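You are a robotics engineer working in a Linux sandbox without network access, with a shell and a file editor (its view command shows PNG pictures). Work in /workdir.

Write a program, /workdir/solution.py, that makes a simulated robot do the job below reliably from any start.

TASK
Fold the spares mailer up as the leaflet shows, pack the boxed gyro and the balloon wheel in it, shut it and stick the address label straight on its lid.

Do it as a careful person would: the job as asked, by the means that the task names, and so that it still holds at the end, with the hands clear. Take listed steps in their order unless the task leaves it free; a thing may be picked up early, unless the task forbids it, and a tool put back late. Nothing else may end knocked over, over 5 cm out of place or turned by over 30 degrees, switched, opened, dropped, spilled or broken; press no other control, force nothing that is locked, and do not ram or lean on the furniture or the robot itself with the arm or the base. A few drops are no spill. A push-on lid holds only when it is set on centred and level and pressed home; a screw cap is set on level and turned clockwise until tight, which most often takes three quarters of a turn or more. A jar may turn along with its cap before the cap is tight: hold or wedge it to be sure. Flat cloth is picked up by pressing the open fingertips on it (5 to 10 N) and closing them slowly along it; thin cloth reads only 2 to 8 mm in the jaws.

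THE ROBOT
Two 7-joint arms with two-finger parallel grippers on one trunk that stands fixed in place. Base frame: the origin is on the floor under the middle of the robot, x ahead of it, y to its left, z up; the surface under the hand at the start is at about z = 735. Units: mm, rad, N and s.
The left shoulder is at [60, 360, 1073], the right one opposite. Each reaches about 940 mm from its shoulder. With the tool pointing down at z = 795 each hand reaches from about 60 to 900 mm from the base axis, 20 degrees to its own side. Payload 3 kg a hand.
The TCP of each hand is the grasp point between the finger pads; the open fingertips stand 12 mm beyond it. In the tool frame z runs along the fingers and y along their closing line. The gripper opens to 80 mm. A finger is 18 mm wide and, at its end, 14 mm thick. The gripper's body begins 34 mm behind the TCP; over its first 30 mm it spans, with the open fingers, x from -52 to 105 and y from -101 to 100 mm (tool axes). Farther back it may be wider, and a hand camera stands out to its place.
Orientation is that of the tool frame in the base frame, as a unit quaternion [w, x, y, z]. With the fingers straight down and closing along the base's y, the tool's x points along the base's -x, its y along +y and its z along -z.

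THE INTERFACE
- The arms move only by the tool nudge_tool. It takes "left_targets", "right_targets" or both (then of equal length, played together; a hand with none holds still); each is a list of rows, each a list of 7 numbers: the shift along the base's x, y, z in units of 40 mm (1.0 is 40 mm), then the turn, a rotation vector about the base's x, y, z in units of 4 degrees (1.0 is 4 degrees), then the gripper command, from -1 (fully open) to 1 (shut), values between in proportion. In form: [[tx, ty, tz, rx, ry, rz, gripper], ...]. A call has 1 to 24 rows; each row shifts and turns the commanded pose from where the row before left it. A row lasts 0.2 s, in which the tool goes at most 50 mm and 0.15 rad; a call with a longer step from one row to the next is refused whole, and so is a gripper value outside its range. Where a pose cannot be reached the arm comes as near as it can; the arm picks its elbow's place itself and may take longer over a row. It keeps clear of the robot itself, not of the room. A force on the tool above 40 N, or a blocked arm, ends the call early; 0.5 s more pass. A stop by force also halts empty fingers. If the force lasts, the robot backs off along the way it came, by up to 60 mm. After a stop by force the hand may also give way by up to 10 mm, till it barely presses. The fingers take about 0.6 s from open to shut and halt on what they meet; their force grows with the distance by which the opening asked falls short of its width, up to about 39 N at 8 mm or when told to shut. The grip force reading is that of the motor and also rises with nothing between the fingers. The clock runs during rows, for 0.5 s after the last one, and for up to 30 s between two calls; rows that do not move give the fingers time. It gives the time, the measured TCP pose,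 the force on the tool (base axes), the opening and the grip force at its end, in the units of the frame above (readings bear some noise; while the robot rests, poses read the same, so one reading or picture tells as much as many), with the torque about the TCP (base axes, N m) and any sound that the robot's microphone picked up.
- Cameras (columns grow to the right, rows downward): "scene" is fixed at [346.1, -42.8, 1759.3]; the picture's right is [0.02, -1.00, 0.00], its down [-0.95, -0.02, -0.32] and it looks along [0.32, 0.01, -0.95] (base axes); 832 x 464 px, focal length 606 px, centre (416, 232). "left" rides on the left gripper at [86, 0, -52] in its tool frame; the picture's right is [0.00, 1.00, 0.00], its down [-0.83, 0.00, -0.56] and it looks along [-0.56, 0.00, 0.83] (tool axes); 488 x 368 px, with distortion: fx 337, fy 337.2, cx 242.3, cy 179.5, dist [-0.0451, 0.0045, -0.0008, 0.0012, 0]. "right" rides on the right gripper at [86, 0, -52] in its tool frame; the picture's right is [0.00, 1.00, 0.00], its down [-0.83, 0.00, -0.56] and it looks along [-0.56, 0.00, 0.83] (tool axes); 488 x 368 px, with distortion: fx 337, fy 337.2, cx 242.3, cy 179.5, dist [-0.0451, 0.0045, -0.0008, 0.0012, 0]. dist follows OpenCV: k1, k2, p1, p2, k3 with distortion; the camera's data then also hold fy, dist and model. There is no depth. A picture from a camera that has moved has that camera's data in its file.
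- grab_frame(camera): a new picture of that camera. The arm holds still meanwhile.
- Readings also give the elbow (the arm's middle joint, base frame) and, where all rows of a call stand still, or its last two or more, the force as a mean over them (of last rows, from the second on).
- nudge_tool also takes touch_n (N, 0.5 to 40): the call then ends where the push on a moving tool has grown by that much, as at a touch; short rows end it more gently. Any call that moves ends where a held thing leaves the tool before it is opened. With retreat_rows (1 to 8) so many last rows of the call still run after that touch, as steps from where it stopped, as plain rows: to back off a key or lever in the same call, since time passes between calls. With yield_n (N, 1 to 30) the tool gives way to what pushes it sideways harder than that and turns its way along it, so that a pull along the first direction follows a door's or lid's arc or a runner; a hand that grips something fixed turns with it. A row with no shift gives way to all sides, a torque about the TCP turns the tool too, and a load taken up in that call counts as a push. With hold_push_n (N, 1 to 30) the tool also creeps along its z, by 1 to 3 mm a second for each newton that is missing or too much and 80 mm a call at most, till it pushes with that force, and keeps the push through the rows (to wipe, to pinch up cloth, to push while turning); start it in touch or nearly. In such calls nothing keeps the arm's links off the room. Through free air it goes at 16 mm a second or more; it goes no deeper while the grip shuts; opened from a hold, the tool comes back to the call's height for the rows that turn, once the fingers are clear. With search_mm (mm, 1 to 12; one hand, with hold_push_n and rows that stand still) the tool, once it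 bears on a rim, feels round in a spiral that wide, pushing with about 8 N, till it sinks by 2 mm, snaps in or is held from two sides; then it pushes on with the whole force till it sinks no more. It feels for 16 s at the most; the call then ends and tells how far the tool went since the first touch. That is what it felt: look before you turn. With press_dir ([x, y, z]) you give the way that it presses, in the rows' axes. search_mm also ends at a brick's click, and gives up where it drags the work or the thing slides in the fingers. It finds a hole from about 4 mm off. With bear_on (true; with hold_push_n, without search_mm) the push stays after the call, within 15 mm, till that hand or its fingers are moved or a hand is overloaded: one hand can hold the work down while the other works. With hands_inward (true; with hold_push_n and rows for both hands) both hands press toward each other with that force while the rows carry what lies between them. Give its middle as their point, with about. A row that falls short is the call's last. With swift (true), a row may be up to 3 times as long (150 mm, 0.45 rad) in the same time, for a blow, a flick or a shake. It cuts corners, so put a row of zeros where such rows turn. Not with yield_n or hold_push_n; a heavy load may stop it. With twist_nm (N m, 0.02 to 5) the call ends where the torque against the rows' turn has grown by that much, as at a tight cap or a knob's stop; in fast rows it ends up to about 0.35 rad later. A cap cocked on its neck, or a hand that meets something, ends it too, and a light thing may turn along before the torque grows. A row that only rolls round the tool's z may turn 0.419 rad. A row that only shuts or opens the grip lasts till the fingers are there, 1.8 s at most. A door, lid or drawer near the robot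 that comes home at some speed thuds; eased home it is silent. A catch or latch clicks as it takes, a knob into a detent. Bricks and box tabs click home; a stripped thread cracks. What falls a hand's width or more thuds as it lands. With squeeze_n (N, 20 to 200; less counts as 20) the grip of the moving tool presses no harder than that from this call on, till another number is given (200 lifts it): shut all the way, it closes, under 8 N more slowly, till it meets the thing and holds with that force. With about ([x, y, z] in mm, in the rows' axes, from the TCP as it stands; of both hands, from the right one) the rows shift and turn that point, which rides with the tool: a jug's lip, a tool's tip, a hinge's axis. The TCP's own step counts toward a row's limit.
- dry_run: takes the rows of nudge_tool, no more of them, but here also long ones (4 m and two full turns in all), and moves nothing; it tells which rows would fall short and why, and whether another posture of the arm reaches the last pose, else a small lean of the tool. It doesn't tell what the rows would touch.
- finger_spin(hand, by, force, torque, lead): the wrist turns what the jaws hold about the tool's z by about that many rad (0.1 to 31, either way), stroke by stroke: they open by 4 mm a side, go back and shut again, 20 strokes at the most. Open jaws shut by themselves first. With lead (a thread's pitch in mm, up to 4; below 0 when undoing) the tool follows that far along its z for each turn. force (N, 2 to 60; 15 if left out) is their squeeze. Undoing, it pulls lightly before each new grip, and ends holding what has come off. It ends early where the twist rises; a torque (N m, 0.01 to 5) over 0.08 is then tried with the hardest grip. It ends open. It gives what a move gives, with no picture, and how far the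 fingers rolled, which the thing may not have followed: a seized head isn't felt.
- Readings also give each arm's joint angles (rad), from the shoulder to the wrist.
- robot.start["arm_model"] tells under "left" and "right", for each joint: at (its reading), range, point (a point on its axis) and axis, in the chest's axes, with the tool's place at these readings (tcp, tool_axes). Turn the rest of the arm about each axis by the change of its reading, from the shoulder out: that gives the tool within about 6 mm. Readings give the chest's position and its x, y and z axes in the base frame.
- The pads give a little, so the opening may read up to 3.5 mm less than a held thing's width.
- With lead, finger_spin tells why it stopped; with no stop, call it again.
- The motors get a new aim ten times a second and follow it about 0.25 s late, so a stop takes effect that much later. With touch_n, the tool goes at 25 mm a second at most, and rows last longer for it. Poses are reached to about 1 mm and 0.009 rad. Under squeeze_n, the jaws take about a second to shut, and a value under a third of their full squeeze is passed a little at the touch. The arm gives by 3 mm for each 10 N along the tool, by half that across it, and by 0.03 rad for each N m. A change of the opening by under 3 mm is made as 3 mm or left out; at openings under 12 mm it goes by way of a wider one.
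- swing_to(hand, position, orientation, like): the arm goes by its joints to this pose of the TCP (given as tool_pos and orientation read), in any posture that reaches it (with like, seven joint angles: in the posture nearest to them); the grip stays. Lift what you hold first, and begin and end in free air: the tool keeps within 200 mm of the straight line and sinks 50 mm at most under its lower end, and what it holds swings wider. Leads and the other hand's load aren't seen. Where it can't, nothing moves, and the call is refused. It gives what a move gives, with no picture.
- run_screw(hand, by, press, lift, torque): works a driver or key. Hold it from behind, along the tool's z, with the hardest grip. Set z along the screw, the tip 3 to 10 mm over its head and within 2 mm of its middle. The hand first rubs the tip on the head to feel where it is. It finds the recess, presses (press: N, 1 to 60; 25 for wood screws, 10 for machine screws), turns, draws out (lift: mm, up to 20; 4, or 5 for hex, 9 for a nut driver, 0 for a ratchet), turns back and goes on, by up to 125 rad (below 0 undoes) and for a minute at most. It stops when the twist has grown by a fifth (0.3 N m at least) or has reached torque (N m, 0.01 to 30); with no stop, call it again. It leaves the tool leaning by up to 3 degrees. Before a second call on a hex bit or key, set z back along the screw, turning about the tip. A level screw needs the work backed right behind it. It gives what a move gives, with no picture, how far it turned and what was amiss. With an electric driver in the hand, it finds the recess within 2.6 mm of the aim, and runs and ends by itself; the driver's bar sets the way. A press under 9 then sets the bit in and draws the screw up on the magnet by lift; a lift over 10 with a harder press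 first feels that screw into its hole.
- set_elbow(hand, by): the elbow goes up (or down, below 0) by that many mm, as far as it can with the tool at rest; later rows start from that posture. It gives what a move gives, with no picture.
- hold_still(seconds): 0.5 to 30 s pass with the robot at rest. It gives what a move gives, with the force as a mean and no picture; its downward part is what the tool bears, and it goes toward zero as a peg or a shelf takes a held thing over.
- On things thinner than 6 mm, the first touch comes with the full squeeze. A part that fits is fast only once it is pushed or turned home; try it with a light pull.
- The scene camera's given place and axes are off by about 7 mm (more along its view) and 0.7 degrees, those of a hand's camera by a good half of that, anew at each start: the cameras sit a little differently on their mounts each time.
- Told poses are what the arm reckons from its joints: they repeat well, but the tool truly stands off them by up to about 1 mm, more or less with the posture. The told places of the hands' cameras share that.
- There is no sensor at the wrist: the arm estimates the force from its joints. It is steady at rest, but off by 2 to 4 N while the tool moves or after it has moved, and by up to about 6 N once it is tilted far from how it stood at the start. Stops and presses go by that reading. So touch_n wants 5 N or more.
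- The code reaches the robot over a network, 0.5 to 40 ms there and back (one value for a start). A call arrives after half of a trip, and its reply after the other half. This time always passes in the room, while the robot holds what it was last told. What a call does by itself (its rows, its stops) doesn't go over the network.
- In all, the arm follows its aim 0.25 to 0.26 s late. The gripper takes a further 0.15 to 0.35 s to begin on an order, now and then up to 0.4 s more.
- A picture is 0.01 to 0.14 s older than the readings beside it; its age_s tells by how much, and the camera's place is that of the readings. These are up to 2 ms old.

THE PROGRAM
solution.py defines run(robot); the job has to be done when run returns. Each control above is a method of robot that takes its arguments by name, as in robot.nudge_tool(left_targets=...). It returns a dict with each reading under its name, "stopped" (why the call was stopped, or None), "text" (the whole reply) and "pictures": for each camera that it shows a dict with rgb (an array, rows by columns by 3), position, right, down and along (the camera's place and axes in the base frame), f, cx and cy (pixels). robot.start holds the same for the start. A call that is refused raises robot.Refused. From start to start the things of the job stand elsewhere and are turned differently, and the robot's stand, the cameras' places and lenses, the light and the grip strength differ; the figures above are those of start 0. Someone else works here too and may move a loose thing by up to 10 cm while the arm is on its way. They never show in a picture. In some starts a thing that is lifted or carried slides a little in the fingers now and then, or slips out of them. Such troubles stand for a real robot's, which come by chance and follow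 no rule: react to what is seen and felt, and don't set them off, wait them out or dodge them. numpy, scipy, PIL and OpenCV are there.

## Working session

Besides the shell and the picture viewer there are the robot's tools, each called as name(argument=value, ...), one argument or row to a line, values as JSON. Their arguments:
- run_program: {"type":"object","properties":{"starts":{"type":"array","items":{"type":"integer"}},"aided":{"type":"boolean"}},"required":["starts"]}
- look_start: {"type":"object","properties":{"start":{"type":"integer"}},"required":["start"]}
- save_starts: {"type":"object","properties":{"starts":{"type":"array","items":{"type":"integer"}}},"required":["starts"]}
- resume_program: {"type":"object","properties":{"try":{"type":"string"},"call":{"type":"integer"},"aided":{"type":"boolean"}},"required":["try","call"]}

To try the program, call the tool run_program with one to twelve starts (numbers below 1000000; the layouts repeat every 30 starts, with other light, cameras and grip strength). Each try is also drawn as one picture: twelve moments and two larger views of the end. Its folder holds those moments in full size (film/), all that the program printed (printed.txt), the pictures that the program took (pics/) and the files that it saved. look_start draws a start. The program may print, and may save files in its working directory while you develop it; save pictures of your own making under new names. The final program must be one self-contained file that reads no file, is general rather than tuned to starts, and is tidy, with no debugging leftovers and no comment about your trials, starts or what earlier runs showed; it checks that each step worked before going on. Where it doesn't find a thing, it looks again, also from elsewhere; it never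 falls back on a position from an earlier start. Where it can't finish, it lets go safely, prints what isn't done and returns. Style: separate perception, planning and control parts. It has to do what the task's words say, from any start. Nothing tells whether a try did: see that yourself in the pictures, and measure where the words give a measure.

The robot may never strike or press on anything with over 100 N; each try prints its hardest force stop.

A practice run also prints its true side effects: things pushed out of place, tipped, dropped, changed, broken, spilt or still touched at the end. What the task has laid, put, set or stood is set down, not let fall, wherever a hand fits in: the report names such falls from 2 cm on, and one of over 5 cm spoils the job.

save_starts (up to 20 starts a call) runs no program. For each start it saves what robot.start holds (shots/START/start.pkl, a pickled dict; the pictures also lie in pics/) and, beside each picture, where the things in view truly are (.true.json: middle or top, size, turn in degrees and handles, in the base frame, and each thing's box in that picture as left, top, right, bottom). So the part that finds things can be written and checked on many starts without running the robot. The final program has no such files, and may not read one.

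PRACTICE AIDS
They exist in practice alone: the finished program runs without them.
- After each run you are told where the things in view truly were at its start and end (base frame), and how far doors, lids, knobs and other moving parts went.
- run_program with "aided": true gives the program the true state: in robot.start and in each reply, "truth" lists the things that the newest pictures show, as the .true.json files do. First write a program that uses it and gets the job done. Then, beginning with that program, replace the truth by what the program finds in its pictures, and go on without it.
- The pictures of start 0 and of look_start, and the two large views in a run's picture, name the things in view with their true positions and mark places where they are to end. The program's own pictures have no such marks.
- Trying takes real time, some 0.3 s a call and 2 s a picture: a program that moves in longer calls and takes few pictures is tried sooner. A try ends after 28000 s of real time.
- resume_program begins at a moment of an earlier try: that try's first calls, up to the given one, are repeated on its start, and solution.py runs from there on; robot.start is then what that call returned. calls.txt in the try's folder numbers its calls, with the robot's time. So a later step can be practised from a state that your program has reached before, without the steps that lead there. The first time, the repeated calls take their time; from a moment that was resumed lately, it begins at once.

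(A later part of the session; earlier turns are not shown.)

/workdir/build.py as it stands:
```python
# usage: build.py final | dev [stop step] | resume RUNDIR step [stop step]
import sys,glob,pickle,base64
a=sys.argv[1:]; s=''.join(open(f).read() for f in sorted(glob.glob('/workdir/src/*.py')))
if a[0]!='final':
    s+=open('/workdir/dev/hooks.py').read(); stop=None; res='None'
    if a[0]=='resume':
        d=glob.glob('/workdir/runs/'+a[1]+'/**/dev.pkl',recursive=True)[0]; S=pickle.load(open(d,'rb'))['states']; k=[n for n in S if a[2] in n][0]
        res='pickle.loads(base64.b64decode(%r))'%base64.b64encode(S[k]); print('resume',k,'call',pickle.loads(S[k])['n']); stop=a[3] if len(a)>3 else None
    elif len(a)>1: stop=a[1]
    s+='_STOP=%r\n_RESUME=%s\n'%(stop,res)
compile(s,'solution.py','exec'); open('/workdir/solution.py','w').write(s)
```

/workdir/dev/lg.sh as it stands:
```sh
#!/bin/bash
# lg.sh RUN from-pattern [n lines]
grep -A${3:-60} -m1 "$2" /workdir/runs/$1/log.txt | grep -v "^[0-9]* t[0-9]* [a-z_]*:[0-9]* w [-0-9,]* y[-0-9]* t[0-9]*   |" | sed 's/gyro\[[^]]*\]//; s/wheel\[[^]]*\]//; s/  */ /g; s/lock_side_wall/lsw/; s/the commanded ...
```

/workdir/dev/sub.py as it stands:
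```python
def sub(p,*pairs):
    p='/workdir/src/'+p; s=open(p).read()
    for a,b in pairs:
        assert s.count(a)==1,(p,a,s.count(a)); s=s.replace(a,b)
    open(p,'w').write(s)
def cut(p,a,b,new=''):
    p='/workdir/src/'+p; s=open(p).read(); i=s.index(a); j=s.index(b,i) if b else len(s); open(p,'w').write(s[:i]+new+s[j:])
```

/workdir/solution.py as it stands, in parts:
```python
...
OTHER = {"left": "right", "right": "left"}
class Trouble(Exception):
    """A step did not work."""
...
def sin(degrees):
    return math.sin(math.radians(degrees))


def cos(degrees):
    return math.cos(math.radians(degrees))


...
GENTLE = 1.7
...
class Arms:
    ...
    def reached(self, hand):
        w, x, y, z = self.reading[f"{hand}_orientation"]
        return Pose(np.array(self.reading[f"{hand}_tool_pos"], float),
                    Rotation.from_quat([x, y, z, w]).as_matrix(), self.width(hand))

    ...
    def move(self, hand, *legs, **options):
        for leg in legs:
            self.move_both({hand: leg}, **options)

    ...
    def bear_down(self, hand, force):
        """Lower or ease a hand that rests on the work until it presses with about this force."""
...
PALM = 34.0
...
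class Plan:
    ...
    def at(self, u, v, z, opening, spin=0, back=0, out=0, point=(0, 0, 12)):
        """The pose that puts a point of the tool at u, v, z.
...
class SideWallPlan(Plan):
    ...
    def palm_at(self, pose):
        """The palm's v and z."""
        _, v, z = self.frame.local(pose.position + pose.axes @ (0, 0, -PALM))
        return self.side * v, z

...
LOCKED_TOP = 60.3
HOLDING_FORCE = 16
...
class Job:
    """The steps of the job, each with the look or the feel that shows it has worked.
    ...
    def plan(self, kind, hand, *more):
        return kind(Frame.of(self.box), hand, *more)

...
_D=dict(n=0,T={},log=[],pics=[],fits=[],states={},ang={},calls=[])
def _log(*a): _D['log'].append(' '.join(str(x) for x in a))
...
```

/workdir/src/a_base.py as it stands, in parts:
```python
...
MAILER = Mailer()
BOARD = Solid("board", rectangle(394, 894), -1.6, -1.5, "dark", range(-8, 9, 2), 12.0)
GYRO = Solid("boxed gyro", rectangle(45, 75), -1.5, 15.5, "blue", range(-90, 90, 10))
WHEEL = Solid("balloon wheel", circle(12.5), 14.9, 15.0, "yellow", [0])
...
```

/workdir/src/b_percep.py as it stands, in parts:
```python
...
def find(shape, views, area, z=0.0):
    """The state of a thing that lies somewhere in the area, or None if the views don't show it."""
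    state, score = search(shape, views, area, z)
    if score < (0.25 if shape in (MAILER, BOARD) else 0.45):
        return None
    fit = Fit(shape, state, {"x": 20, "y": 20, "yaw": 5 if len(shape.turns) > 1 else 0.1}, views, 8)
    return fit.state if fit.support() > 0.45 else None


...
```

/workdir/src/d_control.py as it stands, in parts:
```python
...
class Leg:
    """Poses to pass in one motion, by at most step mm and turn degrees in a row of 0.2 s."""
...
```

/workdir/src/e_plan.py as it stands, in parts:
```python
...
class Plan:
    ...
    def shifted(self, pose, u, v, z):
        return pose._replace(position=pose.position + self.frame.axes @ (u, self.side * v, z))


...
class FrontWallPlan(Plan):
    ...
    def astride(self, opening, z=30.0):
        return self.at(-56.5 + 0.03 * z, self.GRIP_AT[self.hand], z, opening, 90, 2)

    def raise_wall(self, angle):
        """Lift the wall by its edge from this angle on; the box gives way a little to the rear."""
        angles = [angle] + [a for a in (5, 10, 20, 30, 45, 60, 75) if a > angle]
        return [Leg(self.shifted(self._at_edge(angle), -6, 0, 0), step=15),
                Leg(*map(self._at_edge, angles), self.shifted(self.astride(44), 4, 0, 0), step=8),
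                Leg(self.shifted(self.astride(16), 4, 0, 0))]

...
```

```bash
cd /workdir/dev; python3 - <<'EOF'
from sub import *
sub('b_percep.py',('if score < (0.25 if shape in (MAILER, BOARD) else 0.45):','if score < (0.45 if shape in (GYRO, WHEEL) else 0.25):'))
EOF
cd ..; dev/lg.sh 067_start12 "== raising the front" 30 190; for r in 067_start1 067_start9 067_start52 067_start26; do echo $r; dev/lg.sh $r "== raising the front" 18 190; done
```

```text
== raising the front wall after call 65
66 t119 raise_front_wall:6 lr 528,-79,748 y4 t0 | l[-1,0,0] w80 s9 r[-2,2,0] w44 s59 
67 t121 raise_front_wall:7 l 529,-79,748 y4 t0 | l[-7,3,18] w80 s9 r[0,2,0] w44 
68 t122 raise_front_wall:8 l 529,-79,748 y4 t0 | l[-7,4,25] w80 s9 r[0,2,0] w44 
69 t122 raise_front_wall:8 l 529,-79,748 y4 t0 | l[-8,4,27] w80 s9 r[0,2,0] w44 
70 t123 raise_front_wall:10 r 529,-79,748 y4 t0 | l[-7,4,26] w80 r[0,1,2] w44 s60 
71 t127 raise_front_wall:10 r 533,-79,748 y5 t0 F=66 | l[-1,1,25] w80 r[-5,-1,8] w45 s66 
72 t128 raise_front_wall:10 r 533,-79,748 y5 t0 F=81 | l[-2,1,25] w80 r[-4,0,1] w16 s66 
73 t131 raise_front_wall:11 l 551,-74,752 y8 t3 B=87 F=55 | l[-2,0,-1] w80 s6 r[0,3,1] w16 
74 t136 raise_front_wall:12 r 545,-79,750 y4 t1 F=72 | l[-2,0,-1] w80 r[1,1,2] w9 s66 
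75 t138 raise_front_wall:17 r 549,-78,753 y5 t4 B=84 F=40 | l[-2,0,-1] w80 r[0,0,0] w41 s66 
76 t140 raise_front_wall:17 r 550,-78,748 y5 t0 | l[-2,0,0] w80 r[1,2,0] w80 s66 
77 t142 raise_front_wall:19 lr 550,-78,748 y5 t0 | l[-2,-1,0] w80 s3 r[1,1,0] w80 s61 
81 t148 raise_front_wall:6 lr 550,-78,748 y5 t0 | l[-1,0,2] w80 s12 r[-1,1,1] w44 s56 
82 t149 raise_front_wall:7 l 550,-78,748 y5 t0 | l[-7,6,19] w80 s12 r[0,2,1] w44 
83 t150 raise_front_wall:8 l 550,-78,748 y5 t0 | l[-9,7,26] w80 s12 r[0,2,1] w44 
84 t151 raise_front_wall:10 r 550,-78,748 y5 t0 | l[-9,7,25] w80 r[0,-1,2] w44 s56 
85 t154 raise_front_wall:10 r 552,-79,748 y6 t0 F=70 | l[-6,5,26] w80 r[-1,0,0] w44 s64 
86 t155 raise_front_wall:10 r 552,-79,748 y6 t0 F=84 | l[-5,4,24] w80 r[-2,1,1] w17 s64 
87 t158 raise_front_wall:11 l 577,-78,752 y6 t3 B=82 F=54 RBe=-30 | l[-1,0,0] w80 s10 r[1,2,1] w16 
88 t163 raise_front_wall:12 r 566,-79,749 y5 t1 F=74 | l[-1,0,1] w80 r[-1,0,2] w8 s64 
89 t165 raise_front_wall:17 r 569,-78,753 y6 t4 F=43 | l[-1,0,0] w80 r[1,2,0] w40 s63 
90 t166 raise_front_wall:17 r 569,-78,748 y6 t0 | l[-2,1,0] w80 r[0,3,0] w80 s64 
91 t168 raise_front_wall:19 lr 569,-78,748 y6 t0 | l[-1,1,0] w80 s6 r[0,0,0] w80 s57 
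95 t173 raise_front_wall:6 lr 569,-78,748 y6 t0 F=41 | l[0,0,0] w80 s16 r[-1,1,0] w44 s53 
96 t175 raise_front_wall:7 l 569,-78,748 y6 t0 | l[-7,4,20] w80 s16 r[-1,1,0] w44 
97 t176 raise_front_wall:8 l 569,-79,748 y6 t0 | l[-9,6,27] w80 s16 r[-1,1,0] w44 
98 t177 raise_front_wall:10 r 570,-79,748 y6 t0 | l[-9,6,27] w80 r[0,-1,1] w44 s54 
99 t180 raise_front_wall:10 r 571,-79,748 y7 t0 F=70 | l[-6,2,25] w80 r[-1,1,0] w44 s61 
067_start1
== raising the front wall after call 67
68 t121 raise_front_wall:6 lr 535,-64,748 y2 t0 | l[0,2,-2] w80 s4 r[0,0,1] w44 s59 
69 t123 raise_front_wall:7 l 535,-64,748 y2 t0 | l[-2,5,12] w80 s4 r[1,0,1] w44 
70 t124 raise_front_wall:8 l 535,-64,748 y2 t0 | l[-5,8,21] w80 s4 r[0,0,0] w44 
71 t125 raise_front_wall:8 l 535,-64,748 y2 t0 | l[-6,9,26] w80 s4 r[0,0,0] w44 
72 t126 raise_front_wall:10 r 535,-64,748 y2 t0 | l[-7,8,26] w80 r[1,1,1] w44 s59 
73 t130 raise_front_wall:10 r 540,-65,748 y3 t0 F=64 | l[-1,4,24] w80 r[-3,-1,0] w44 s67 
74 t131 raise_front_wall:10 r 540,-65,748 y3 t0 F=77 | l[0,4,22] w80 r[-4,-1,0] w17 s67 
75 t134 raise_front_wall:11 l 560,-65,751 y2 t3 B=85 F=54 | l[1,2,-2] w80 s3 r[0,0,0] w16 
76 t136 raise_front_wall:12 r 538,-67,748 y2 t0 B=83 F=91 | l[1,2,-2] w80 r[1,-1,2] w3 s67 
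77 t137 raise_front_wall:15 r 531,-59,748 y0 t0 | l[1,2,-2] w80 r[1,-2,3] w3 s66 
78 t138 raise_front_wall:15 r 531,-59,748 y0 t0 | l[1,2,-2] w80 r[0,-2,8] w3 s66 
79 t138 raise_front_wall:15 r 531,-59,748 y0 t0 | l[1,2,-2] w80 r[-1,-4,16] w3 s66 
== taking it in the left hand after call 79
80 t141 hold_for_right_side:1 l 531,-59,748 y0 t0 | l[0,3,-2] w40 s10 r[-1,-4,16] w3 
81 t142 hold_for_right_side:1 l 532,-60,748 y-1 t0 | l[-2,3,-2] w3 s10 r[2,-3,15] w3 
82 t143 hold_for_right_side:1 r 534,-59,749 y-1 t0 | l[0,3,-1] w3 r[-1,1,0] w40 s66 
83 t145 hold_for_right_side:1 r 534,-60,749 y-1 t0 | l[2,3,-1] w3 r[0,0,-1] w80 s67 
84 t146 hold_for_right_side:2 l 534,-60,749 y-1 t0 | l[1,2,-1] w3 s10 r[1,0,-1] w80 
067_start9
== raising the front wall after call 65
66 t112 raise_front_wall:4 r 540,77,748 y3 t0 | l[1,0,-2] w80 r[-2,1,0] w80 s59 
67 t117 raise_front_wall:6 lr 540,77,748 y3 t0 | l[2,1,0] w80 s13 r[-2,0,0] w44 s53 
68 t119 raise_front_wall:7 l 540,77,748 y3 t0 | l[-6,6,21] w80 s13 r[-2,0,0] w44 
69 t120 raise_front_wall:8 l 540,77,748 y2 t0 | l[-8,7,26] w80 s13 r[-2,0,0] w44 
70 t121 raise_front_wall:10 r 540,77,748 y2 t0 | l[-7,6,26] w80 r[-2,-1,1] w44 s54 
71 t125 raise_front_wall:10 r 544,76,748 y4 t0 F=66 | l[1,4,23] w80 r[-5,-2,1] w44 s64 
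72 t126 raise_front_wall:10 r 544,76,748 y4 t0 F=80 | l[1,4,23] w80 r[-5,-1,1] w17 s64 
73 t129 raise_front_wall:11 l 563,77,753 y4 t4 B=84 F=53 | l[0,2,-2] w80 s4 r[-1,2,0] w16 
74 t134 raise_front_wall:12 r 544,74,750 y2 t2 F=89 | l[0,2,-2] w80 r[0,2,0] w3 s64 
75 t135 raise_front_wall:15 r 537,76,750 y0 t2 | l[0,1,-2] w80 r[-1,0,1] w3 s63 
76 t136 raise_front_wall:15 r 537,76,749 y0 t1 | l[0,1,-2] w80 r[-2,0,2] w3 s63 
77 t137 raise_front_wall:15 r 538,76,748 y0 t0 F=91 | l[0,2,-1] w80 r[-3,-2,7] w3 s64 
78 t138 raise_front_wall:15 r 538,76,748 y0 t0 | l[0,2,-1] w80 r[-4,-4,15] w3 s64 
== taking it in the left hand after call 78
79 t141 hold_for_right_side:1 l 538,76,748 y0 t0 | l[0,0,-2] w40 s17 r[-3,-1,14] w3 
80 t142 hold_for_right_side:1 l 537,77,748 y0 t0 B=82 | l[2,0,-1] w2 s18 r[-2,-1,13] w3 
81 t143 hold_for_right_side:1 r 537,76,749 y0 t0 | l[0,0,0] w2 r[-2,1,0] w40 s64 
82 t146 hold_for_right_side:1 r 537,76,749 y0 t0 | l[-1,1,1] w2 r[-1,1,-2] w80 s62 
067_start52
== raising the front wall after call 75
76 t134 raise_front_wall:6 lr 526,-17,748 y2 t0 | l[0,0,-1] w80 s11 r[0,1,-1] w44 s53 
77 t136 raise_front_wall:7 l 526,-17,748 y2 t0 | l[-4,2,14] w80 s11 r[0,1,-1] w44 
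78 t137 raise_front_wall:8 l 526,-17,748 y2 t0 | l[-7,4,24] w80 s11 r[1,1,-1] w44 
79 t137 raise_front_wall:8 l 526,-17,748 y2 t0 | l[-8,5,27] w80 s11 r[1,1,-1] w44 
80 t138 raise_front_wall:10 r 526,-17,748 y2 t0 | l[-8,5,28] w80 r[0,0,-1] w44 s54 
81 t142 raise_front_wall:10 r 532,-18,748 y4 t0 F=63 | l[0,2,24] w80 r[-5,0,-1] w44 s62 
82 t143 raise_front_wall:10 r 532,-18,748 y4 t0 F=77 | l[1,2,23] w80 r[-5,0,0] w17 s62 
83 t146 raise_front_wall:11 l 552,-19,752 y3 t4 B=85 F=52 | l[1,0,-1] w80 s5 r[1,0,-1] w16 
84 t148 raise_front_wall:12 r 529,-20,749 y2 t0 B=82 F=91 | l[0,0,-1] w80 r[1,0,0] w3 s62 
85 t149 raise_front_wall:15 r 526,-14,749 y1 t1 | l[0,0,-1] w80 r[0,0,2] w3 s61 
86 t150 raise_front_wall:15 r 526,-13,748 y1 t0 | l[0,0,-1] w80 r[0,-2,7] w3 s61 
87 t151 raise_front_wall:15 r 526,-13,748 y1 t0 | l[0,0,-1] w80 r[-1,-4,14] w3 s61 
== taking it in the left hand after call 87
88 t154 hold_for_right_side:1 l 527,-13,748 y1 t0 | l[0,0,-1] w40 s17 r[2,1,12] w3 
89 t155 hold_for_right_side:1 l 526,-13,748 y1 t0 | l[0,0,-1] w3 s17 r[1,0,12] w3 
90 t156 hold_for_right_side:1 r 527,-13,749 y1 t0 | l[0,0,0] w3 r[1,0,0] w41 s61 
91 t157 hold_for_right_side:1 r 528,-13,749 y1 t0 | l[0,-1,0] w3 r[0,0,-1] w80 s61 
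92 t158 hold_for_right_side:2 l 527,-13,749 y1 t0 | l[-1,-1,0] w3 s17 r[0,1,0] w80 
067_start26
== raising the front wall after call 65
66 t116 raise_front_wall:6 lr 537,53,748 y3 t0 | l[-1,2,-1] w80 s12 r[0,1,-2] w44 s58 
67 t118 raise_front_wall:7 l 537,53,748 y3 t0 | l[-5,4,19] w80 s12 r[0,0,-2] w44 
68 t119 raise_front_wall:8 l 537,53,748 y3 t0 | l[-7,5,26] w80 s12 r[0,0,-2] w44 
69 t120 raise_front_wall:10 r 537,53,748 y3 t0 | l[-7,5,26] w80 r[-1,1,-1] w44 s59 
70 t124 raise_front_wall:10 r 542,53,748 y4 t0 F=64 | l[0,4,24] w80 r[-5,1,3] w45 s68 
71 t126 raise_front_wall:10 r 542,53,748 y4 t0 F=78 | l[1,3,23] w80 r[-4,1,-1] w16 s69 
72 t128 raise_front_wall:11 l 556,58,752 y7 t3 B=87 F=54 | l[0,2,-2] w80 s4 r[0,3,0] w17 
73 t130 raise_front_wall:12 r 540,53,750 y3 t1 B=84 F=89 | l[0,2,-1] w80 r[0,4,0] w3 s68 
74 t130 raise_front_wall:15 r 535,53,750 y1 t2 | l[0,2,-1] w80 r[1,1,-1] w3 s68 
75 t131 raise_front_wall:15 r 534,54,749 y1 t0 F=90 | l[0,2,-1] w80 r[1,1,-1] w3 s68 
76 t132 raise_front_wall:15 r 534,54,748 y1 t0 | l[0,2,-1] w80 r[0,-2,8] w3 s68 
77 t133 raise_front_wall:15 r 534,54,748 y1 t0 | l[0,2,-1] w80 r[-1,-4,15] w3 s68 
== taking it in the left hand after call 77
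78 t136 hold_for_right_side:1 l 534,54,748 y1 t0 | l[-1,1,-1] w40 s17 r[0,-3,15] w3 
79 t138 hold_for_right_side:1 l 535,54,748 y1 t0 | l[1,1,-1] w3 s17 r[0,-1,15] w3 
80 t139 hold_for_right_side:1 r 535,54,749 y0 t0 | l[0,0,0] w3 r[0,1,-1] w40 s68 
81 t140 hold_for_right_side:1 r 535,54,749 y1 t0 | l[-1,1,-1] w3 r[1,1,-3] w80 s68 
82 t141 hold_for_right_side:2 l 535,54,749 y0 t0 | l[-3,0,-1] w3 s17 r[1,1,-2] w80 
```

```bash
cd /workdir; for r in 063_start0 063_start19 063_start22 063_start3; do echo $r; dev/lg.sh $r "== raising the front" 11 230; done
```

```text
063_start0
== raising the front wall after call 64
65 t113 raise_front_wall:4 lr 591,-13,749 y7 t0 | l[-1,0,1] w80 s11 r[0,-2,1] w44 s56 
66 t115 raise_front_wall:5 l 591,-13,748 y7 t0 | l[-6,2,19] w80 s11 r[0,-2,1] w44 
67 t116 raise_front_wall:6 l 592,-13,748 y7 t0 | l[-7,3,21] w80 s11 r[0,-2,1] w44 
68 t117 raise_front_wall:7 r 592,-13,748 y7 t0 | l[-8,3,22] w80 r[0,-1,0] w44 s57 
69 t120 raise_front_wall:7 r 596,-13,748 y8 t0 F=65 | l[1,0,18] w80 r[-5,-2,1] w45 s56 
70 t122 raise_front_wall:7 r 596,-13,748 y8 t0 F=63 | l[0,0,19] w80 r[-3,-1,0] w44 s62 
71 t122 raise_front_wall:8 l 596,-13,748 y8 t0 | l[2,0,14] w80 s11 r[-3,1,0] w44 
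72 t124 raise_front_wall:9 r 595,-14,748 y8 t0 B=87 F=90 | l[0,0,14] w80 r[3,3,2] w3 s62 
73 t126 raise_front_wall:11 l 594,-15,749 y7 t0 | l[-1,0,1] w80 s9 r[0,0,4] w3 
74 t127 raise_front_wall:13 r 585,-10,748 y0 t0 F=91 | l[0,0,0] w80 r[0,-3,5] w3 s62 
75 t128 raise_front_wall:13 r 585,-9,748 y0 t0 | l[0,0,0] w80 r[0,-2,9] w3 s62 
063_start19
== raising the front wall after call 64
65 t118 raise_front_wall:4 lr 539,95,748 y4 t0 | l[1,-1,-2] w80 s14 r[-2,-2,-2] w44 s56 
66 t120 raise_front_wall:5 l 539,95,748 y4 t0 | l[-6,2,24] w80 s15 r[-2,-2,-2] w44 
67 t121 raise_front_wall:7 r 539,95,748 y4 t0 | l[-6,3,24] w80 r[0,-1,0] w44 s57 
68 t124 raise_front_wall:7 r 543,95,748 y5 t0 F=64 | l[0,0,21] w80 r[-6,-2,-1] w44 s56 
69 t125 raise_front_wall:7 r 543,95,748 y5 t0 F=62 | l[0,-1,22] w80 r[-4,-2,0] w44 s65 
70 t126 raise_front_wall:8 l 543,95,748 y5 t0 | l[2,-2,14] w80 s15 r[-4,-2,-1] w44 
71 t127 raise_front_wall:9 r 538,93,748 y4 t0 B=87 F=91 | l[0,-1,-1] w80 r[0,0,2] w3 s65 STOP stopped in row 1 (left hand): the force on the tool passed its limit at 40 N (the readings are from after the 
72 t129 raise_front_wall:9 l 537,93,748 y4 t0 | l[-2,0,13] w80 s14 r[0,0,3] w3 
73 t129 give_up:4 l 537,93,748 y4 t0 | l[-2,-1,13] w80 s14 r[0,0,2] w3 
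74 t133 give_up:5 l 537,93,749 y5 t0 | l[1,-1,0] w80 s-4 r[-1,0,2] w3 
75 t134 give_up:4 r 552,97,752 y8 t3 F=53 | l[1,-1,0] w80 r[-1,0,0] w23 s65 
063_start22
== raising the front wall after call 71
72 t126 raise_front_wall:4 lr 537,-31,748 y6 t0 | l[0,0,-1] w79 s11 r[1,1,1] w44 s55 
73 t128 raise_front_wall:5 l 537,-31,748 y6 t0 | l[-5,4,13] w79 s11 r[1,1,1] w44 
74 t129 raise_front_wall:6 l 537,-31,748 y6 t0 | l[-6,3,20] w79 s10 r[1,1,1] w44 
75 t130 raise_front_wall:7 r 537,-31,748 y6 t0 | l[-6,3,20] w79 r[1,1,0] w44 s56 
76 t133 raise_front_wall:7 r 540,-31,748 y7 t0 F=66 | l[-1,1,18] w79 r[-5,1,0] w44 s54 
77 t135 raise_front_wall:7 r 540,-31,748 y7 t0 F=63 | l[-1,1,18] w79 r[-4,0,0] w44 s61 
78 t135 raise_front_wall:8 l 540,-31,748 y7 t0 | l[0,1,16] w79 s10 r[-4,0,-1] w44 
79 t137 raise_front_wall:9 r 539,-32,748 y7 t0 F=90 | l[-1,0,16] w79 r[2,2,0] w3 s61 
80 t140 raise_front_wall:11 l 537,-33,748 y6 t0 B=87 | l[-1,-1,-1] w79 s6 r[0,0,2] w3 
81 t141 raise_front_wall:13 r 527,-12,748 y1 t0 | l[-1,0,0] w79 r[0,-1,2] w3 s60 
82 t142 raise_front_wall:13 r 527,-12,748 y1 t0 | l[-1,0,0] w79 r[0,-3,7] w3 s60 
063_start3
```

```bash
cd /workdir/dev; python3 - <<'EOF'
from sub import *
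sub('e_plan.py',('Leg(self.shifted(self.astride(16), 4, 0, 0))]','Leg(*(self.shifted(self.astride(opening), 4, 0, 0) for opening in (30, 16, 7)))]'))
EOF
cd ..; dev/lg.sh 067_start26 "== locking the left" 40 200; for r in 067_start1 067_start9 067_start52 067_start28 067_start33; do echo $r; dev/lg.sh $r "== locking the left" 22 170 | grep "lsw\|sink"; done
```

```text
== locking the left wall after call 173
174 t318 lsw:2 l 682,-21,748 y0 t0 | l[-1,1,0] w80 s21 r[-1,0,14] w3 
175 t320 lsw:3 l 682,-21,748 y0 t0 | l[-1,1,-1] w0 s18 r[0,0,14] w3 
176 t322 lsw:3 l 682,-21,748 y0 t0 | l[-3,7,5] w0 s18 r[0,0,14] w3 
177 t327 lsw:3 l 682,-22,748 y0 t0 Li=48 Lo=11 Lt=17 | l[0,3,-1] w0 s34 r[-1,-1,14] w3 
178 t329 lsw:3 l 682,-22,748 y0 t0 Li=34 Lo=60 Lt=11 | l[-1,2,-3] w0 s32 r[-1,-1,15] w3 
179 t332 lsw:3 l 682,-22,748 y0 t0 Li=38 Lo=70 | l[-2,2,2] w80 s32 r[-1,-2,15] w3 
180 t335 lsw:7 l 682,-22,748 y0 t0 Li=82 Lo=90 Lt=18 | l[-1,2,2] w56 s33 r[-1,-1,15] w3 
181 t337 lsw:7 l 683,-23,749 y0 t0 LBe=90 LFe=90 Li=133 Lt=15 | l[0,1,0] w32 s22 r[0,2,-1] w3 STOP stopped in row 6 (left hand): the held thing left the tool; 
182 t339 lsw:7 r 683,-22,748 y0 t0 | l[0,2,0] w32 r[0,-3,14] w3 s69 
183 t340 lsw:7 l 683,-22,748 y0 t0 | l[-1,0,0] w32 s22 r[0,-2,14] w3 
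184 t341 lsw:7 l 683,-19,749 y1 t0 Li=136 Lt=21 | l[-1,-3,-1] w23 s19 r[-2,1,14] w3 
185 t343 lsw:7 l 683,-19,749 y0 t0 Li=125 Lt=51 | l[0,4,0] w10 s19 r[0,2,13] w3 
186 t344 lsw:8 l 683,-19,748 y1 t0 Lt=34 | l[-2,0,-1] w36 s26 r[0,2,13] w3 
187 t350 lsw:8 l 683,-19,748 y0 t0 Li=110 Lt=70 | l[-2,-4,7] w37 s15 r[0,2,13] w3 
188 t352 lsw:8 l 681,-15,748 y1 t0 | l[-3,-13,3] w38 s11 r[4,9,10] w3 
189 t354 lsw:8 l 681,-15,748 y1 t0 | l[-7,-2,16] w36 s17 r[4,9,10] w3 
190 t355 lsw:8 l 682,-16,748 y1 t0 | l[-10,0,22] w36 s17 r[5,9,9] w3 
191 t356 lsw:8 l 682,-16,748 y1 t0 | l[-10,0,27] w36 s17 r[5,9,9] w3 
192 t357 lsw:8 l 682,-16,748 y1 t0 Li=109 | l[-12,1,29] w36 s17 r[5,9,9] w3 
194 t361 lsw:9 l 682,-17,749 y1 t0 Li=78 Lo=51 Lt=38 | l[-2,0,-1] w60 s17 r[1,6,12] w3 
195 t363 lsw:11 l 682,-18,749 y1 t0 | l[-1,1,-2] w80 s18 r[0,5,12] w3 
198 t367 lsw:15 l 682,-18,749 y1 t0 | l[0,0,-1] w80 s26 r[0,5,13] w3 
199 t370 lsw:7 l 685,-23,748 y-1 t0 Li=25 Lo=62 Lt=87 | l[0,2,3] w56 s24 r[-1,-1,1] w3 STOP stopped in row 12 (left hand): the force on the tool passed its limit at 44 N (the readings are from after t
200 t371 lsw:7 r 685,-23,748 y-1 t0 Li=27 | l[0,3,4] w56 r[0,-8,17] w3 s68 
201 t375 lsw:7 l 686,-25,748 y-1 t0 Li=22 Lo=60 Lt=90 | l[-3,4,6] w56 s24 r[0,0,2] w3 STOP stopped in row 16 (left hand): the force on the tool passed its limit at 43 N (the readings are from after th
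202 t377 lsw:7 r 686,-25,748 y-1 t0 | l[-1,5,7] w56 r[0,-12,19] w3 s68 
203 t380 lsw:7 l 687,-26,748 y-1 t0 Li=18 Lt=93 | l[0,5,6] w56 s24 r[0,0,3] w3 STOP stopped in row 15 (left hand): the force on the tool passed its limit at 42 N (the readings are from after the
204 t382 lsw:7 r 686,-26,748 y-1 t0 | l[1,5,6] w56 r[3,-11,19] w3 s67 
205 t383 lsw:9 l 688,-26,748 y-1 t0 LFe=93 Li=26 Lt=87 | l[-2,4,5] w36 s15 r[-1,0,2] w3 STOP stopped in row 4 (left hand): the force on the tool passed its limit at 45 N (the readings are from after t
206 t385 lsw:9 r 687,-26,748 y-1 t0 | l[-2,4,6] w36 r[5,-12,18] w3 s67 
207 t386 give_up:4 l 685,-21,748 y-1 t0 Li=32 Lo=50 Lt=71 | l[0,2,-1] w76 s15 r[2,-4,17] w3 
208 t388 give_up:5 l 685,-21,748 y-1 t0 | l[-1,2,-2] w76 s13 r[3,-3,17] w3 
209 t390 give_up:4 r 684,-21,748 y0 t0 | l[-1,1,-1] w76 r[1,1,-1] w42 s66 
210 t393 give_up:5 r 684,-21,748 y0 t0 Lt=60 | l[-2,0,-1] w76 r[1,2,-2] w42 s65 
END {'B': 90.6, 'F': 90.5, 'lid': -22.4, 'LBe': 90.4, 'RBe': 89.7, 'RFe': 89.5, 'Ri': 90.4, 'Ro': 90.5, 'Rt': 90.1, 'LFe': 93.3, 'Li': 32.4, 'Lo': 49.9, 'Lt': 60.0} [([278.0, 320.9, 1313.0], [0.014, 0
067_start1
176 t323 lsw:2 l 667,-135,748 y-1 t0 | l[1,3,-2] w80 s20 r[0,-2,14] w3 
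177 t325 lsw:3 l 667,-135,748 y-1 t0 | l[0,3,-2] w0 s16 r[-1,-2,15] w3 
178 t327 lsw:3 l 667,-135,748 y-1 t0 | l[-2,10,1] w0 s16 r[0,-1,14] w3 
179 t332 lsw:3 l 667,-135,748 y-1 t0 Li=43 Lo=12 Lt=22 | l[2,5,-2] w0 s30 r[0,-2,15] w3 
180 t334 lsw:3 l 667,-135,748 y-1 t0 Li=29 Lo=61 Lt=14 | l[2,6,-2] w0 s30 r[0,-2,14] w3 
181 t336 lsw:3 l 667,-135,748 y-1 t0 Lo=73 | l[2,3,-1] w80 s30 r[0,-2,15] w3 
182 t339 lsw:7 l 667,-135,748 y-1 t0 Li=65 Lo=91 Lt=31 | l[1,4,0] w55 s31 r[0,-1,15] w3 
183 t341 lsw:7 l 667,-136,748 y-1 t0 LBe=92 LFe=92 Li=122 Lo=88 Lt=26 | l[3,2,0] w32 s20 r[0,-2,15] w3 
184 t342 lsw:7 l 667,-136,748 y-1 t0 LBe=90 LFe=90 Li=134 Lo=90 Lt=24 | l[2,0,-5] w22 s17 r[0,-3,15] w3 
185 t344 lsw:7 l 667,-135,748 y-1 t0 Li=126 Lt=52 | l[-1,5,-2] w9 s18 r[1,0,14] w3 
186 t345 lsw:8 l 667,-135,748 y-1 t0 Li=119 Lt=38 | l[3,1,-2] w37 s25 r[-1,-1,15] w3 
187 t350 lsw:8 l 667,-135,748 y-1 t0 Li=110 Lt=70 | l[0,-3,6] w37 s15 r[1,1,14] w3 
188 t352 lsw:8 l 666,-130,748 y0 t0 | l[-2,-13,2] w38 s11 r[2,9,13] w2 
189 t354 lsw:8 l 666,-130,748 y0 t0 Li=99 Lt=81 | l[-4,-2,11] w36 s16 r[2,8,12] w2 
190 t356 lsw:8 l 666,-130,748 y0 t0 Li=96 Lt=84 | l[-7,0,17] w36 s16 r[3,8,12] w2 
191 t357 lsw:8 l 666,-130,748 y0 t0 Li=90 Lt=90 | l[-8,0,22] w36 s16 r[3,8,12] w2 
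192 t358 lsw:8 l 666,-130,748 y0 t0 | l[-10,2,27] w36 s16 r[4,8,11] w2 
194 t362 lsw:9 l 666,-132,748 y0 t0 | l[1,3,-2] w60 s17 r[0,5,13] w2 
195 t363 lsw:11 l 666,-132,749 y0 t0 | l[1,2,-1] w80 s17 r[-2,4,14] w2 
067_start9
170 t320 lsw:2 l 683,1,748 y0 t0 | l[1,0,-2] w79 s21 r[-1,-1,11] w3 
171 t322 lsw:3 l 683,1,748 y0 t0 | l[1,-1,-1] w0 s18 r[-1,0,11] w3 
172 t325 lsw:3 l 683,1,748 y0 t0 | l[0,5,1] w0 s18 r[-1,-1,11] w3 
173 t329 lsw:3 l 683,0,748 y-1 t0 Li=20 Lo=10 Lt=43 | l[2,3,-1] w0 s34 r[-1,-2,11] w3 
174 t331 lsw:3 l 683,0,748 y0 t0 Li=12 Lo=59 Lt=30 | l[1,1,0] w0 s33 r[-2,-3,12] w3 
175 t334 lsw:3 l 683,0,748 y0 t0 Lo=71 | l[1,0,0] w80 s33 r[-2,-3,11] w3 
176 t336 lsw:7 l 683,0,748 y0 t0 Li=17 Lo=90 Lt=76 | l[1,1,2] w55 s33 r[-2,-2,12] w3 
177 t338 lsw:7 l 683,0,748 y0 t0 Li=51 Lt=99 | l[0,-2,2] w30 s22 r[-3,-2,12] w3 
178 t339 lsw:7 l 683,1,748 y0 t0 LBe=92 LFe=92 Li=62 | l[-1,-2,0] w22 s18 r[-2,0,11] w3 
179 t341 lsw:7 l 683,2,748 y0 t0 LBe=90 LFe=90 Li=112 Lt=68 | l[-1,1,3] w9 s18 r[0,2,10] w3 
180 t342 lsw:8 r 683,2,748 y0 t0 | l[-1,1,2] w9 r[-1,1,14] w3 s63 
181 t343 lsw:8 l 683,2,748 y0 t0 Li=93 Lo=88 | l[-1,-1,-2] w36 s26 r[-2,1,15] w3 
182 t348 lsw:8 l 683,4,748 y0 t0 Li=102 Lt=72 | l[-1,-10,7] w37 s16 r[0,5,13] w3 
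183 t350 lsw:8 l 682,6,748 y0 t0 Li=105 Lt=76 | l[-1,-16,4] w37 s12 r[1,10,12] w3 
184 t353 lsw:8 l 682,6,748 y0 t0 Li=94 Lt=85 | l[-3,-4,15] w36 s17 r[1,10,12] w3 
185 t354 lsw:8 l 682,6,748 y0 t0 Li=90 Lt=91 | l[-5,-3,21] w36 s17 r[2,10,12] w3 
186 t355 lsw:8 l 682,6,748 y0 t0 | l[-8,-2,27] w36 s17 r[2,10,11] w3 
188 t358 lsw:9 l 682,4,748 y0 t0 | l[-1,0,-2] w60 s18 r[-1,6,14] w3 
189 t360 lsw:11 l 682,4,748 y0 t0 | l[0,1,-2] w80 s17 r[-2,4,14] w3 
067_start52
186 t339 lsw:2 l 679,-86,748 y0 t0 | l[0,0,0] w80 s22 r[0,-2,13] w3 
187 t340 lsw:3 l 679,-86,748 y0 t0 | l[0,-1,-1] w0 s18 r[0,-2,14] w3 
188 t343 lsw:3 l 679,-86,748 y0 t0 | l[-1,4,2] w0 s17 r[1,-2,13] w3 
189 t347 lsw:3 l 679,-86,748 y0 t0 Li=30 Lo=11 Lt=36 | l[-1,3,0] w0 s32 r[0,-2,14] w3 
190 t350 lsw:3 l 679,-86,748 y0 t0 Li=20 Lo=60 Lt=25 | l[1,1,0] w0 s32 r[0,-2,13] w3 
191 t352 lsw:3 l 679,-86,748 y0 t0 Lo=72 | l[-1,0,0] w79 s32 r[1,-2,14] w3 
192 t355 lsw:7 l 679,-86,748 y0 t0 Li=27 Lo=90 Lt=66 | l[0,0,2] w56 s32 r[0,-2,14] w3 
193 t357 lsw:7 l 679,-87,749 y0 t0 LBe=95 Li=48 Lt=98 | l[0,0,0] w31 s22 r[0,1,0] w3 STOP stopped in row 6 (left hand): the held thing left the tool; 
194 t359 lsw:7 r 679,-87,748 y0 t0 | l[0,0,-1] w31 r[-3,-4,17] w3 s67 
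195 t359 lsw:7 l 679,-87,748 y0 t0 | l[0,1,2] w31 s22 r[-3,-4,16] w3 
196 t361 lsw:7 l 680,-86,749 y0 t0 LBe=92 LFe=92 Li=62 | l[0,0,0] w22 s18 r[0,1,-1] w3 STOP stopped in row 3 (left hand): the held thing left the tool; 
197 t363 lsw:7 r 679,-86,748 y1 t0 | l[0,1,-1] w22 r[1,-1,13] w3 s67 
198 t364 lsw:7 l 679,-86,748 y1 t0 | l[0,1,0] w22 s18 r[1,0,13] w3 
199 t365 lsw:7 l 679,-86,748 y0 t0 LBe=90 LFe=90 Li=110 Lt=70 | l[-2,2,5] w9 s18 r[1,-1,13] w3 
200 t367 lsw:8 l 679,-86,748 y0 t0 Li=87 Lo=88 Lt=72 | l[-1,-2,0] w36 s25 r[1,-1,13] w3 
201 t372 lsw:8 l 678,-83,748 y1 t0 Li=97 Lt=74 label[652, -354, 822, 1, 0] | l[0,-12,6] w37 s14 r[2,5,12] w2 
202 t374 lsw:8 l 677,-81,748 y1 t0 Li=104 Lt=76 | l[-2,-15,2] w38 s11 r[3,8,12] w2 
203 t376 lsw:8 l 677,-81,748 y1 t0 Li=97 Lt=82 | l[-4,-3,13] w36 s16 r[3,7,12] w2 
204 t378 lsw:8 l 677,-81,748 y1 t0 Li=89 Lt=90 | l[-6,-3,19] w36 s16 r[4,7,11] w2 
205 t379 lsw:8 l 677,-81,748 y1 t0 Lo=90 label[652, -355, 822, 1, 0] | l[-10,-1,27] w36 s16 r[4,8,11] w2 
207 t383 lsw:9 l 678,-83,749 y1 t0 | l[-1,-1,0] w60 s17 r[0,4,13] w2 
067_start28
172 t317 lsw:2 l 682,-84,748 y0 t0 | l[0,2,-1] w80 s22 r[1,-5,14] w3 
173 t319 lsw:3 l 682,-84,748 y0 t0 | l[0,1,0] w0 s18 r[1,-5,14] w3 
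174 t322 lsw:3 l 682,-84,748 y0 t0 | l[-1,8,4] w0 s19 r[1,-6,14] w3 
175 t326 lsw:3 l 682,-84,748 y0 t0 Li=51 Lo=12 Lt=16 | l[-1,3,2] w0 s33 r[0,-6,14] w3 
176 t328 lsw:3 l 682,-84,748 y0 t0 Li=36 Lo=60 Lt=10 | l[0,2,-1] w0 s33 r[0,-6,14] w3 
177 t331 lsw:3 l 682,-84,748 y0 t0 Li=38 Lo=72 | l[-1,2,2] w80 s33 r[0,-5,14] w3 
178 t334 lsw:7 l 682,-84,748 y0 t0 Li=82 Lo=90 Lt=17 | l[-1,3,4] w55 s33 r[1,-5,14] w3 
179 t336 lsw:7 l 682,-84,748 y0 t0 LFe=93 Li=133 Lt=14 | l[-1,3,1] w32 s24 r[1,-5,14] w3 
180 t337 lsw:7 l 683,-83,750 y0 t1 LBe=90 LFe=90 Li=136 Lt=23 | l[-1,-1,-4] w22 s20 r[0,-3,16] w3 
181 t338 lsw:7 l 683,-83,749 y0 t0 Li=129 Lt=41 | l[0,2,2] w13 s20 r[5,1,13] w2 
182 t340 lsw:8 l 682,-83,748 y0 t0 Li=124 Lt=30 | l[0,-1,0] w37 s26 r[4,-1,13] w2 
183 t345 lsw:8 l 682,-83,748 y0 t0 Li=108 Lt=70 | l[-1,-6,8] w37 s16 r[4,0,12] w2 
184 t347 lsw:8 l 681,-80,748 y0 t0 Li=110 | l[-2,-13,6] w38 s13 r[4,5,11] w2 
185 t350 lsw:8 l 681,-80,748 y0 t0 Li=98 Lt=81 | l[-6,-2,16] w36 s19 r[4,4,11] w2 
186 t351 lsw:8 l 681,-80,748 y0 t0 Lt=84 | l[-7,-2,22] w36 s19 r[5,4,10] w2 
187 t352 lsw:8 l 681,-80,748 y0 t0 Li=90 Lt=90 | l[-9,0,26] w36 s19 r[5,4,10] w2 
188 t352 lsw:8 l 682,-80,748 y0 t0 | l[-11,-1,29] w36 s19 r[5,4,10] w2 
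190 t357 lsw:9 l 682,-81,749 y0 t0 | l[0,1,0] w60 s19 r[2,2,13] w2 
191 t358 lsw:11 l 681,-81,748 y0 t0 | l[0,1,0] w80 s20 r[1,-2,12] w2 
067_start33
169 t314 lsw:2 l 644,-223,748 y-1 t0 | l[-1,-1,0] w80 s23 r[-3,-2,15] w2 
170 t316 lsw:3 l 644,-223,748 y-1 t0 | l[1,-2,1] w0 s17 r[-1,0,14] w2 
171 t319 lsw:3 l 644,-223,748 y-1 t0 | l[-1,4,3] w0 s17 r[-1,1,14] w2 
172 t323 lsw:3 l 644,-224,748 y-1 t0 Li=23 Lo=11 Lt=40 | l[-1,3,0] w0 s31 r[-2,-1,15] w2 
173 t325 lsw:3 l 644,-224,748 y-1 t0 Li=15 Lo=59 Lt=29 | l[0,2,0] w0 s31 r[-2,-1,14] w2 
174 t328 lsw:3 l 644,-224,748 y-1 t0 Lo=72 | l[-1,2,2] w80 s30 r[-2,1,15] w2 
175 t330 lsw:7 l 644,-224,748 y-1 t0 Li=20 Lo=90 Lt=73 | l[0,0,3] w55 s31 r[0,2,13] w2 
176 t332 lsw:7 l 645,-224,748 y-1 t0 Li=51 Lt=99 | l[0,-1,2] w30 s22 r[-2,-1,14] w2 
177 t334 lsw:7 l 645,-223,749 y-1 t0 LBe=90 LFe=90 Li=77 Lo=89 Lt=84 | l[1,-1,0] w22 s19 r[0,1,1] w2 STOP stopped in row 3 (left hand): the held thing left the tool; 
178 t336 lsw:7 r 645,-223,748 y-1 t0 | l[1,-1,0] w22 r[4,-2,16] w2 s68 
179 t336 lsw:7 l 645,-223,748 y-1 t0 | l[1,-1,0] w22 s19 r[4,-2,16] w2 
180 t338 lsw:7 l 645,-223,749 y-1 t0 Li=111 Lt=69 | l[0,1,4] w9 s19 r[4,-2,16] w2 
181 t338 lsw:8 l 644,-223,748 y-1 t0 Li=89 | l[-1,-2,0] w36 s24 r[3,-2,16] w2 
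182 t344 lsw:8 l 643,-220,748 y0 t0 Li=100 Lt=72 label[648, -490, 822, -1, 0] | l[-3,-11,6] w38 s16 r[4,3,16] w2 
183 t346 lsw:8 l 642,-217,748 y0 t0 Li=105 Lt=76 | l[-3,-16,8] w38 s12 r[4,8,14] w2 
184 t348 lsw:8 l 642,-217,748 y0 t0 Li=98 Lt=81 | l[-5,-3,13] w36 s17 r[3,8,14] w2 
185 t350 lsw:8 l 642,-217,748 y0 t0 Li=90 Lt=90 | l[-6,-2,18] w36 s17 r[4,8,14] w2 
186 t351 lsw:8 l 642,-217,748 y0 t0 Lo=90 | l[-9,0,25] w36 s17 r[4,8,13] w2 
187 t352 lsw:8 l 642,-217,748 y0 t0 | l[-9,-1,28] w36 s17 r[4,8,13] w2 
188 t354 lsw:8 w 642,-218,748 y0 t0 label[649, -490, 822, -1, 0] | l[-8,-1,28] w36 r[4,7,13] w2 
189 t356 lsw:9 l 642,-219,748 y0 t0 | l[1,-1,0] w60 s18 r[1,4,16] w2 
190 t358 lsw:11 l 642,-220,749 y-1 t0 | l[2,-1,0] w80 s19 r[2,5,15] w2 
```

```bash
cd /workdir; cat > dev/x1.py <<'EOF'

def _tab(hand):
    T=_D['T']; g=lambda n:[t['now'] for k,t in T.items() if k.endswith(hand+' '+n)][0]
    o,t,i=g('outer wall'),g('wall top'),g('inner wall')
    v=98+58.5*cos(o)+7*cos(o+t)+60*cos(o+t+i); z=58.5*sin(o)+7*sin(o+t)+60*sin(o+t+i)
    return 'o%.1f t%.1f i%.1f tab v%.2f z%.2f'%(o,t,i,v,z)
def _sink(self,hand,plan):
    arms=self.arms
    v,_=plan.palm_at(arms.reached(hand))
    arms.bear_down(OTHER[hand],HOLDING_FORCE)
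    def palm(z,out): return plan.at(0,v,z,36,out=out,point=(0,-13,-PALM))
    def say(x): _log('      ',x,_tab(hand),'palm v%.1f z%.1f'%plan.palm_at(arms.reached(hand)))
    say('pinched')
    arms.move(hand,Leg(palm(68,15),step=10)); say('open')
    arms.move(hand,Leg(palm(54,15),step=GENTLE)); say('down')
    for out in (5,-3,-9,-14,-19):
        arms.move(hand,Leg(palm(54,out),step=GENTLE,turn=1.5)); say(out)
    for out in (-13,-7,-1):
        arms.move(hand,Leg(palm(54,out),step=GENTLE,turn=3)); say(out)
    arms.move(hand,Leg(palm(51,-1),step=GENTLE)); say('51')
    arms.bear_down(hand,30); say('30N')
    if plan.palm_at(arms.reached(hand))[1]<LOCKED_TOP: return True
    arms.bear_down(OTHER[hand],HOLDING_FORCE)
    arms.move(hand,Leg(palm(58,8),step=GENTLE,turn=3)); say('eased')
    arms.move(hand,Leg(palm(48,8),step=GENTLE)); say('down')
    for out in (0,-5,-9,-13,-17,-21):
        arms.move(hand,Leg(palm(48,out),step=GENTLE,turn=1.5)); say(out)
    for out in (-13,-7,-1):
        arms.move(hand,Leg(palm(48,out),step=GENTLE,turn=3)); say(out)
    arms.bear_down(hand,30); say('30N')
    if plan.palm_at(arms.reached(hand))[1]<LOCKED_TOP: return True
    raise Trouble('x')
Job.sink_tabs=_sink
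EOF
python3 build.py resume 067_start26 "locking the left" "letting go of the tray"; cat dev/x1.py >> solution.py
```

```text
resume locking the left wall call 173
```

resume_program(
  try="067_start26",
  call=173,
  aided=true,
)

```text
start 26: the program ran to its end; ended at 371 s after 34 calls; force stops 0; side effects: none; picture: runs/068_start26/film.png
truly, at the start (base frame, mm): spares mailer middle [570.0, 56.0, 748.0], turned -90.0 degrees; boxed gyro middle [723.0, 313.0, 755.0], turned -8.0 degrees; spares mailer inside top [574.0, 56.0, 750.0], turned -90.0 degrees; balloon wheel middle [552.0, 371.0, 755.0], turned 86.0 degrees; address label middle [658.0, -289.0, 822.0], turned -90.0 degrees; spares mailer right wall top middle [571.0, -104.0, 748.0], turned to -0.0 degrees (shut 90.0, open 0.0); spares mailer right outer wall middle [570.0, -72.0, 748.0], turned to 0.0 degrees (shut 90.0, open 0.0); spares mailer right inner wall middle [571.0, -136.0, 748.0], turned to -0.0 degrees (shut 90.0, open 0.0); spares mailer right front ear middle [486.0, -65.0, 748.0], turned to -0.0 degrees (shut 90.0, open 0.0); spares mailer right back ear middle [655.0, -64.0, 748.0], turned to 0.0 degrees (shut 90.0, open 0.0); spares mailer front wall middle [484.0, 55.0, 748.0], turned to 0.0 degrees (shut 90.0, open 0.0); spares mailer left inner wall middle [568.0, 247.0, 748.0], turned to -0.0 degrees (shut 90.0, open 0.0); spares mailer left wall top middle [569.0, 216.0, 748.0], turned to -0.0 degrees (shut 90.0, open 0.0); spares mailer left front ear middle [485.0, 175.0, 748.0], turned to -0.0 degrees (shut 90.0, open 0.0); spares mailer back wall middle [655.0, 56.0, 748.0], turned to -0.0 degrees (shut 90.0, open 0.0); black project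 board middle [653.0, 56.0, 741.0], turned -90.0 degrees
truly, at the end (base frame, mm): spares mailer middle [682.0, -17.0, 748.0], turned -89.0 degrees; boxed gyro middle [723.0, 313.0, 755.0], turned -8.0 degrees; spares mailer inside top [686.0, -17.0, 750.0], turned -89.0 degrees; balloon wheel middle [552.0, 371.0, 755.0], turned 86.0 degrees; spares mailer left lid wing middle [757.0, 92.0, 858.0], turned to 1.1 degrees (shut 90.0, open 0.0); spares mailer tuck flap middle [789.0, -16.0, 932.0], turned to -1.0 degrees (shut 90.0, open 0.0); spares mailer right lid wing middle [760.0, -125.0, 858.0], turned to 0.0 degrees (shut 90.0, open 0.0); spares mailer right wall top middle [683.0, -113.0, 807.0], turned to 88.9 degrees (shut 90.0, open 0.0); spares mailer lid middle [758.0, -17.0, 858.0], turned to -22.4 degrees (shut 90.0, open 0.0); spares mailer left wall top middle [681.0, 78.0, 807.0], turned to 89.5 degrees (shut 90.0, open 0.0); spares mailer right inner wall middle [683.0, -109.0, 778.0], turned to 90.4 degrees (shut 90.0, open 0.0); spares mailer right outer wall middle [683.0, -116.0, 778.0], turned to 89.5 degrees (shut 90.0, open 0.0); spares mailer front wall middle [626.0, -18.0, 777.0], turned to 90.9 degrees (shut 90.0, open 0.0); spares mailer left outer wall middle [681.0, 81.0, 778.0], turned to 89.5 degrees (shut 90.0, open 0.0); spares mailer left inner wall middle [681.0, 74.0, 778.0], turned to 89.8 degrees (shut 90.0, open 0.0); spares mailer left front ear middle [650.0, 77.0, 776.0], turned to 89.5 degrees (shut 90.0, open 0.0)
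truly, parts that move: spares mailer right wall top turns from 90 (shut) to 0 (open) degrees: -0 at the start, -0.1 to 90.7 on the way, 88.9 at the end; spares mailer right outer wall turns from 90 (shut) to 0 (open) degrees: 0 at the start, 0 to 90.6 on the way, 89.5 at the end; spares mailer right inner wall turns from 90 (shut) to 0 (open) degrees: -0 at the start, -0 to 137.3 on the way, 90.4 at the end; spares mailer right front ear turns from 90 (shut) to 0 (open) degrees: -0 at the start, -0 to 165.6 on the way, 89.5 at the end; spares mailer right back ear turns from 90 (shut) to 0 (open) degrees: 0 at the start, -33.8 to 158.6 on the way, 89.5 at the end; spares mailer front wall turns from 90 (shut) to 0 (open) degrees: 0 at the start, 0 to 92 on the way, 90.9 at the end; spares mailer left inner wall turns from 90 (shut) to 0 (open) degrees: -0 at the start, -0 to 135.5 on the way, 89.8 at the end; spares mailer left wall top turns from 90 (shut) to 0 (open) degrees: -0 at the start, -0 to 90.7 on the way, 89.5 at the end
Stopped while letting go of the tray: dev stop.
Not done: letting go of the tray, packing the gyro, packing the wheel, creasing the wings, shutting the lid, peeling the label, sticking the label on
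```

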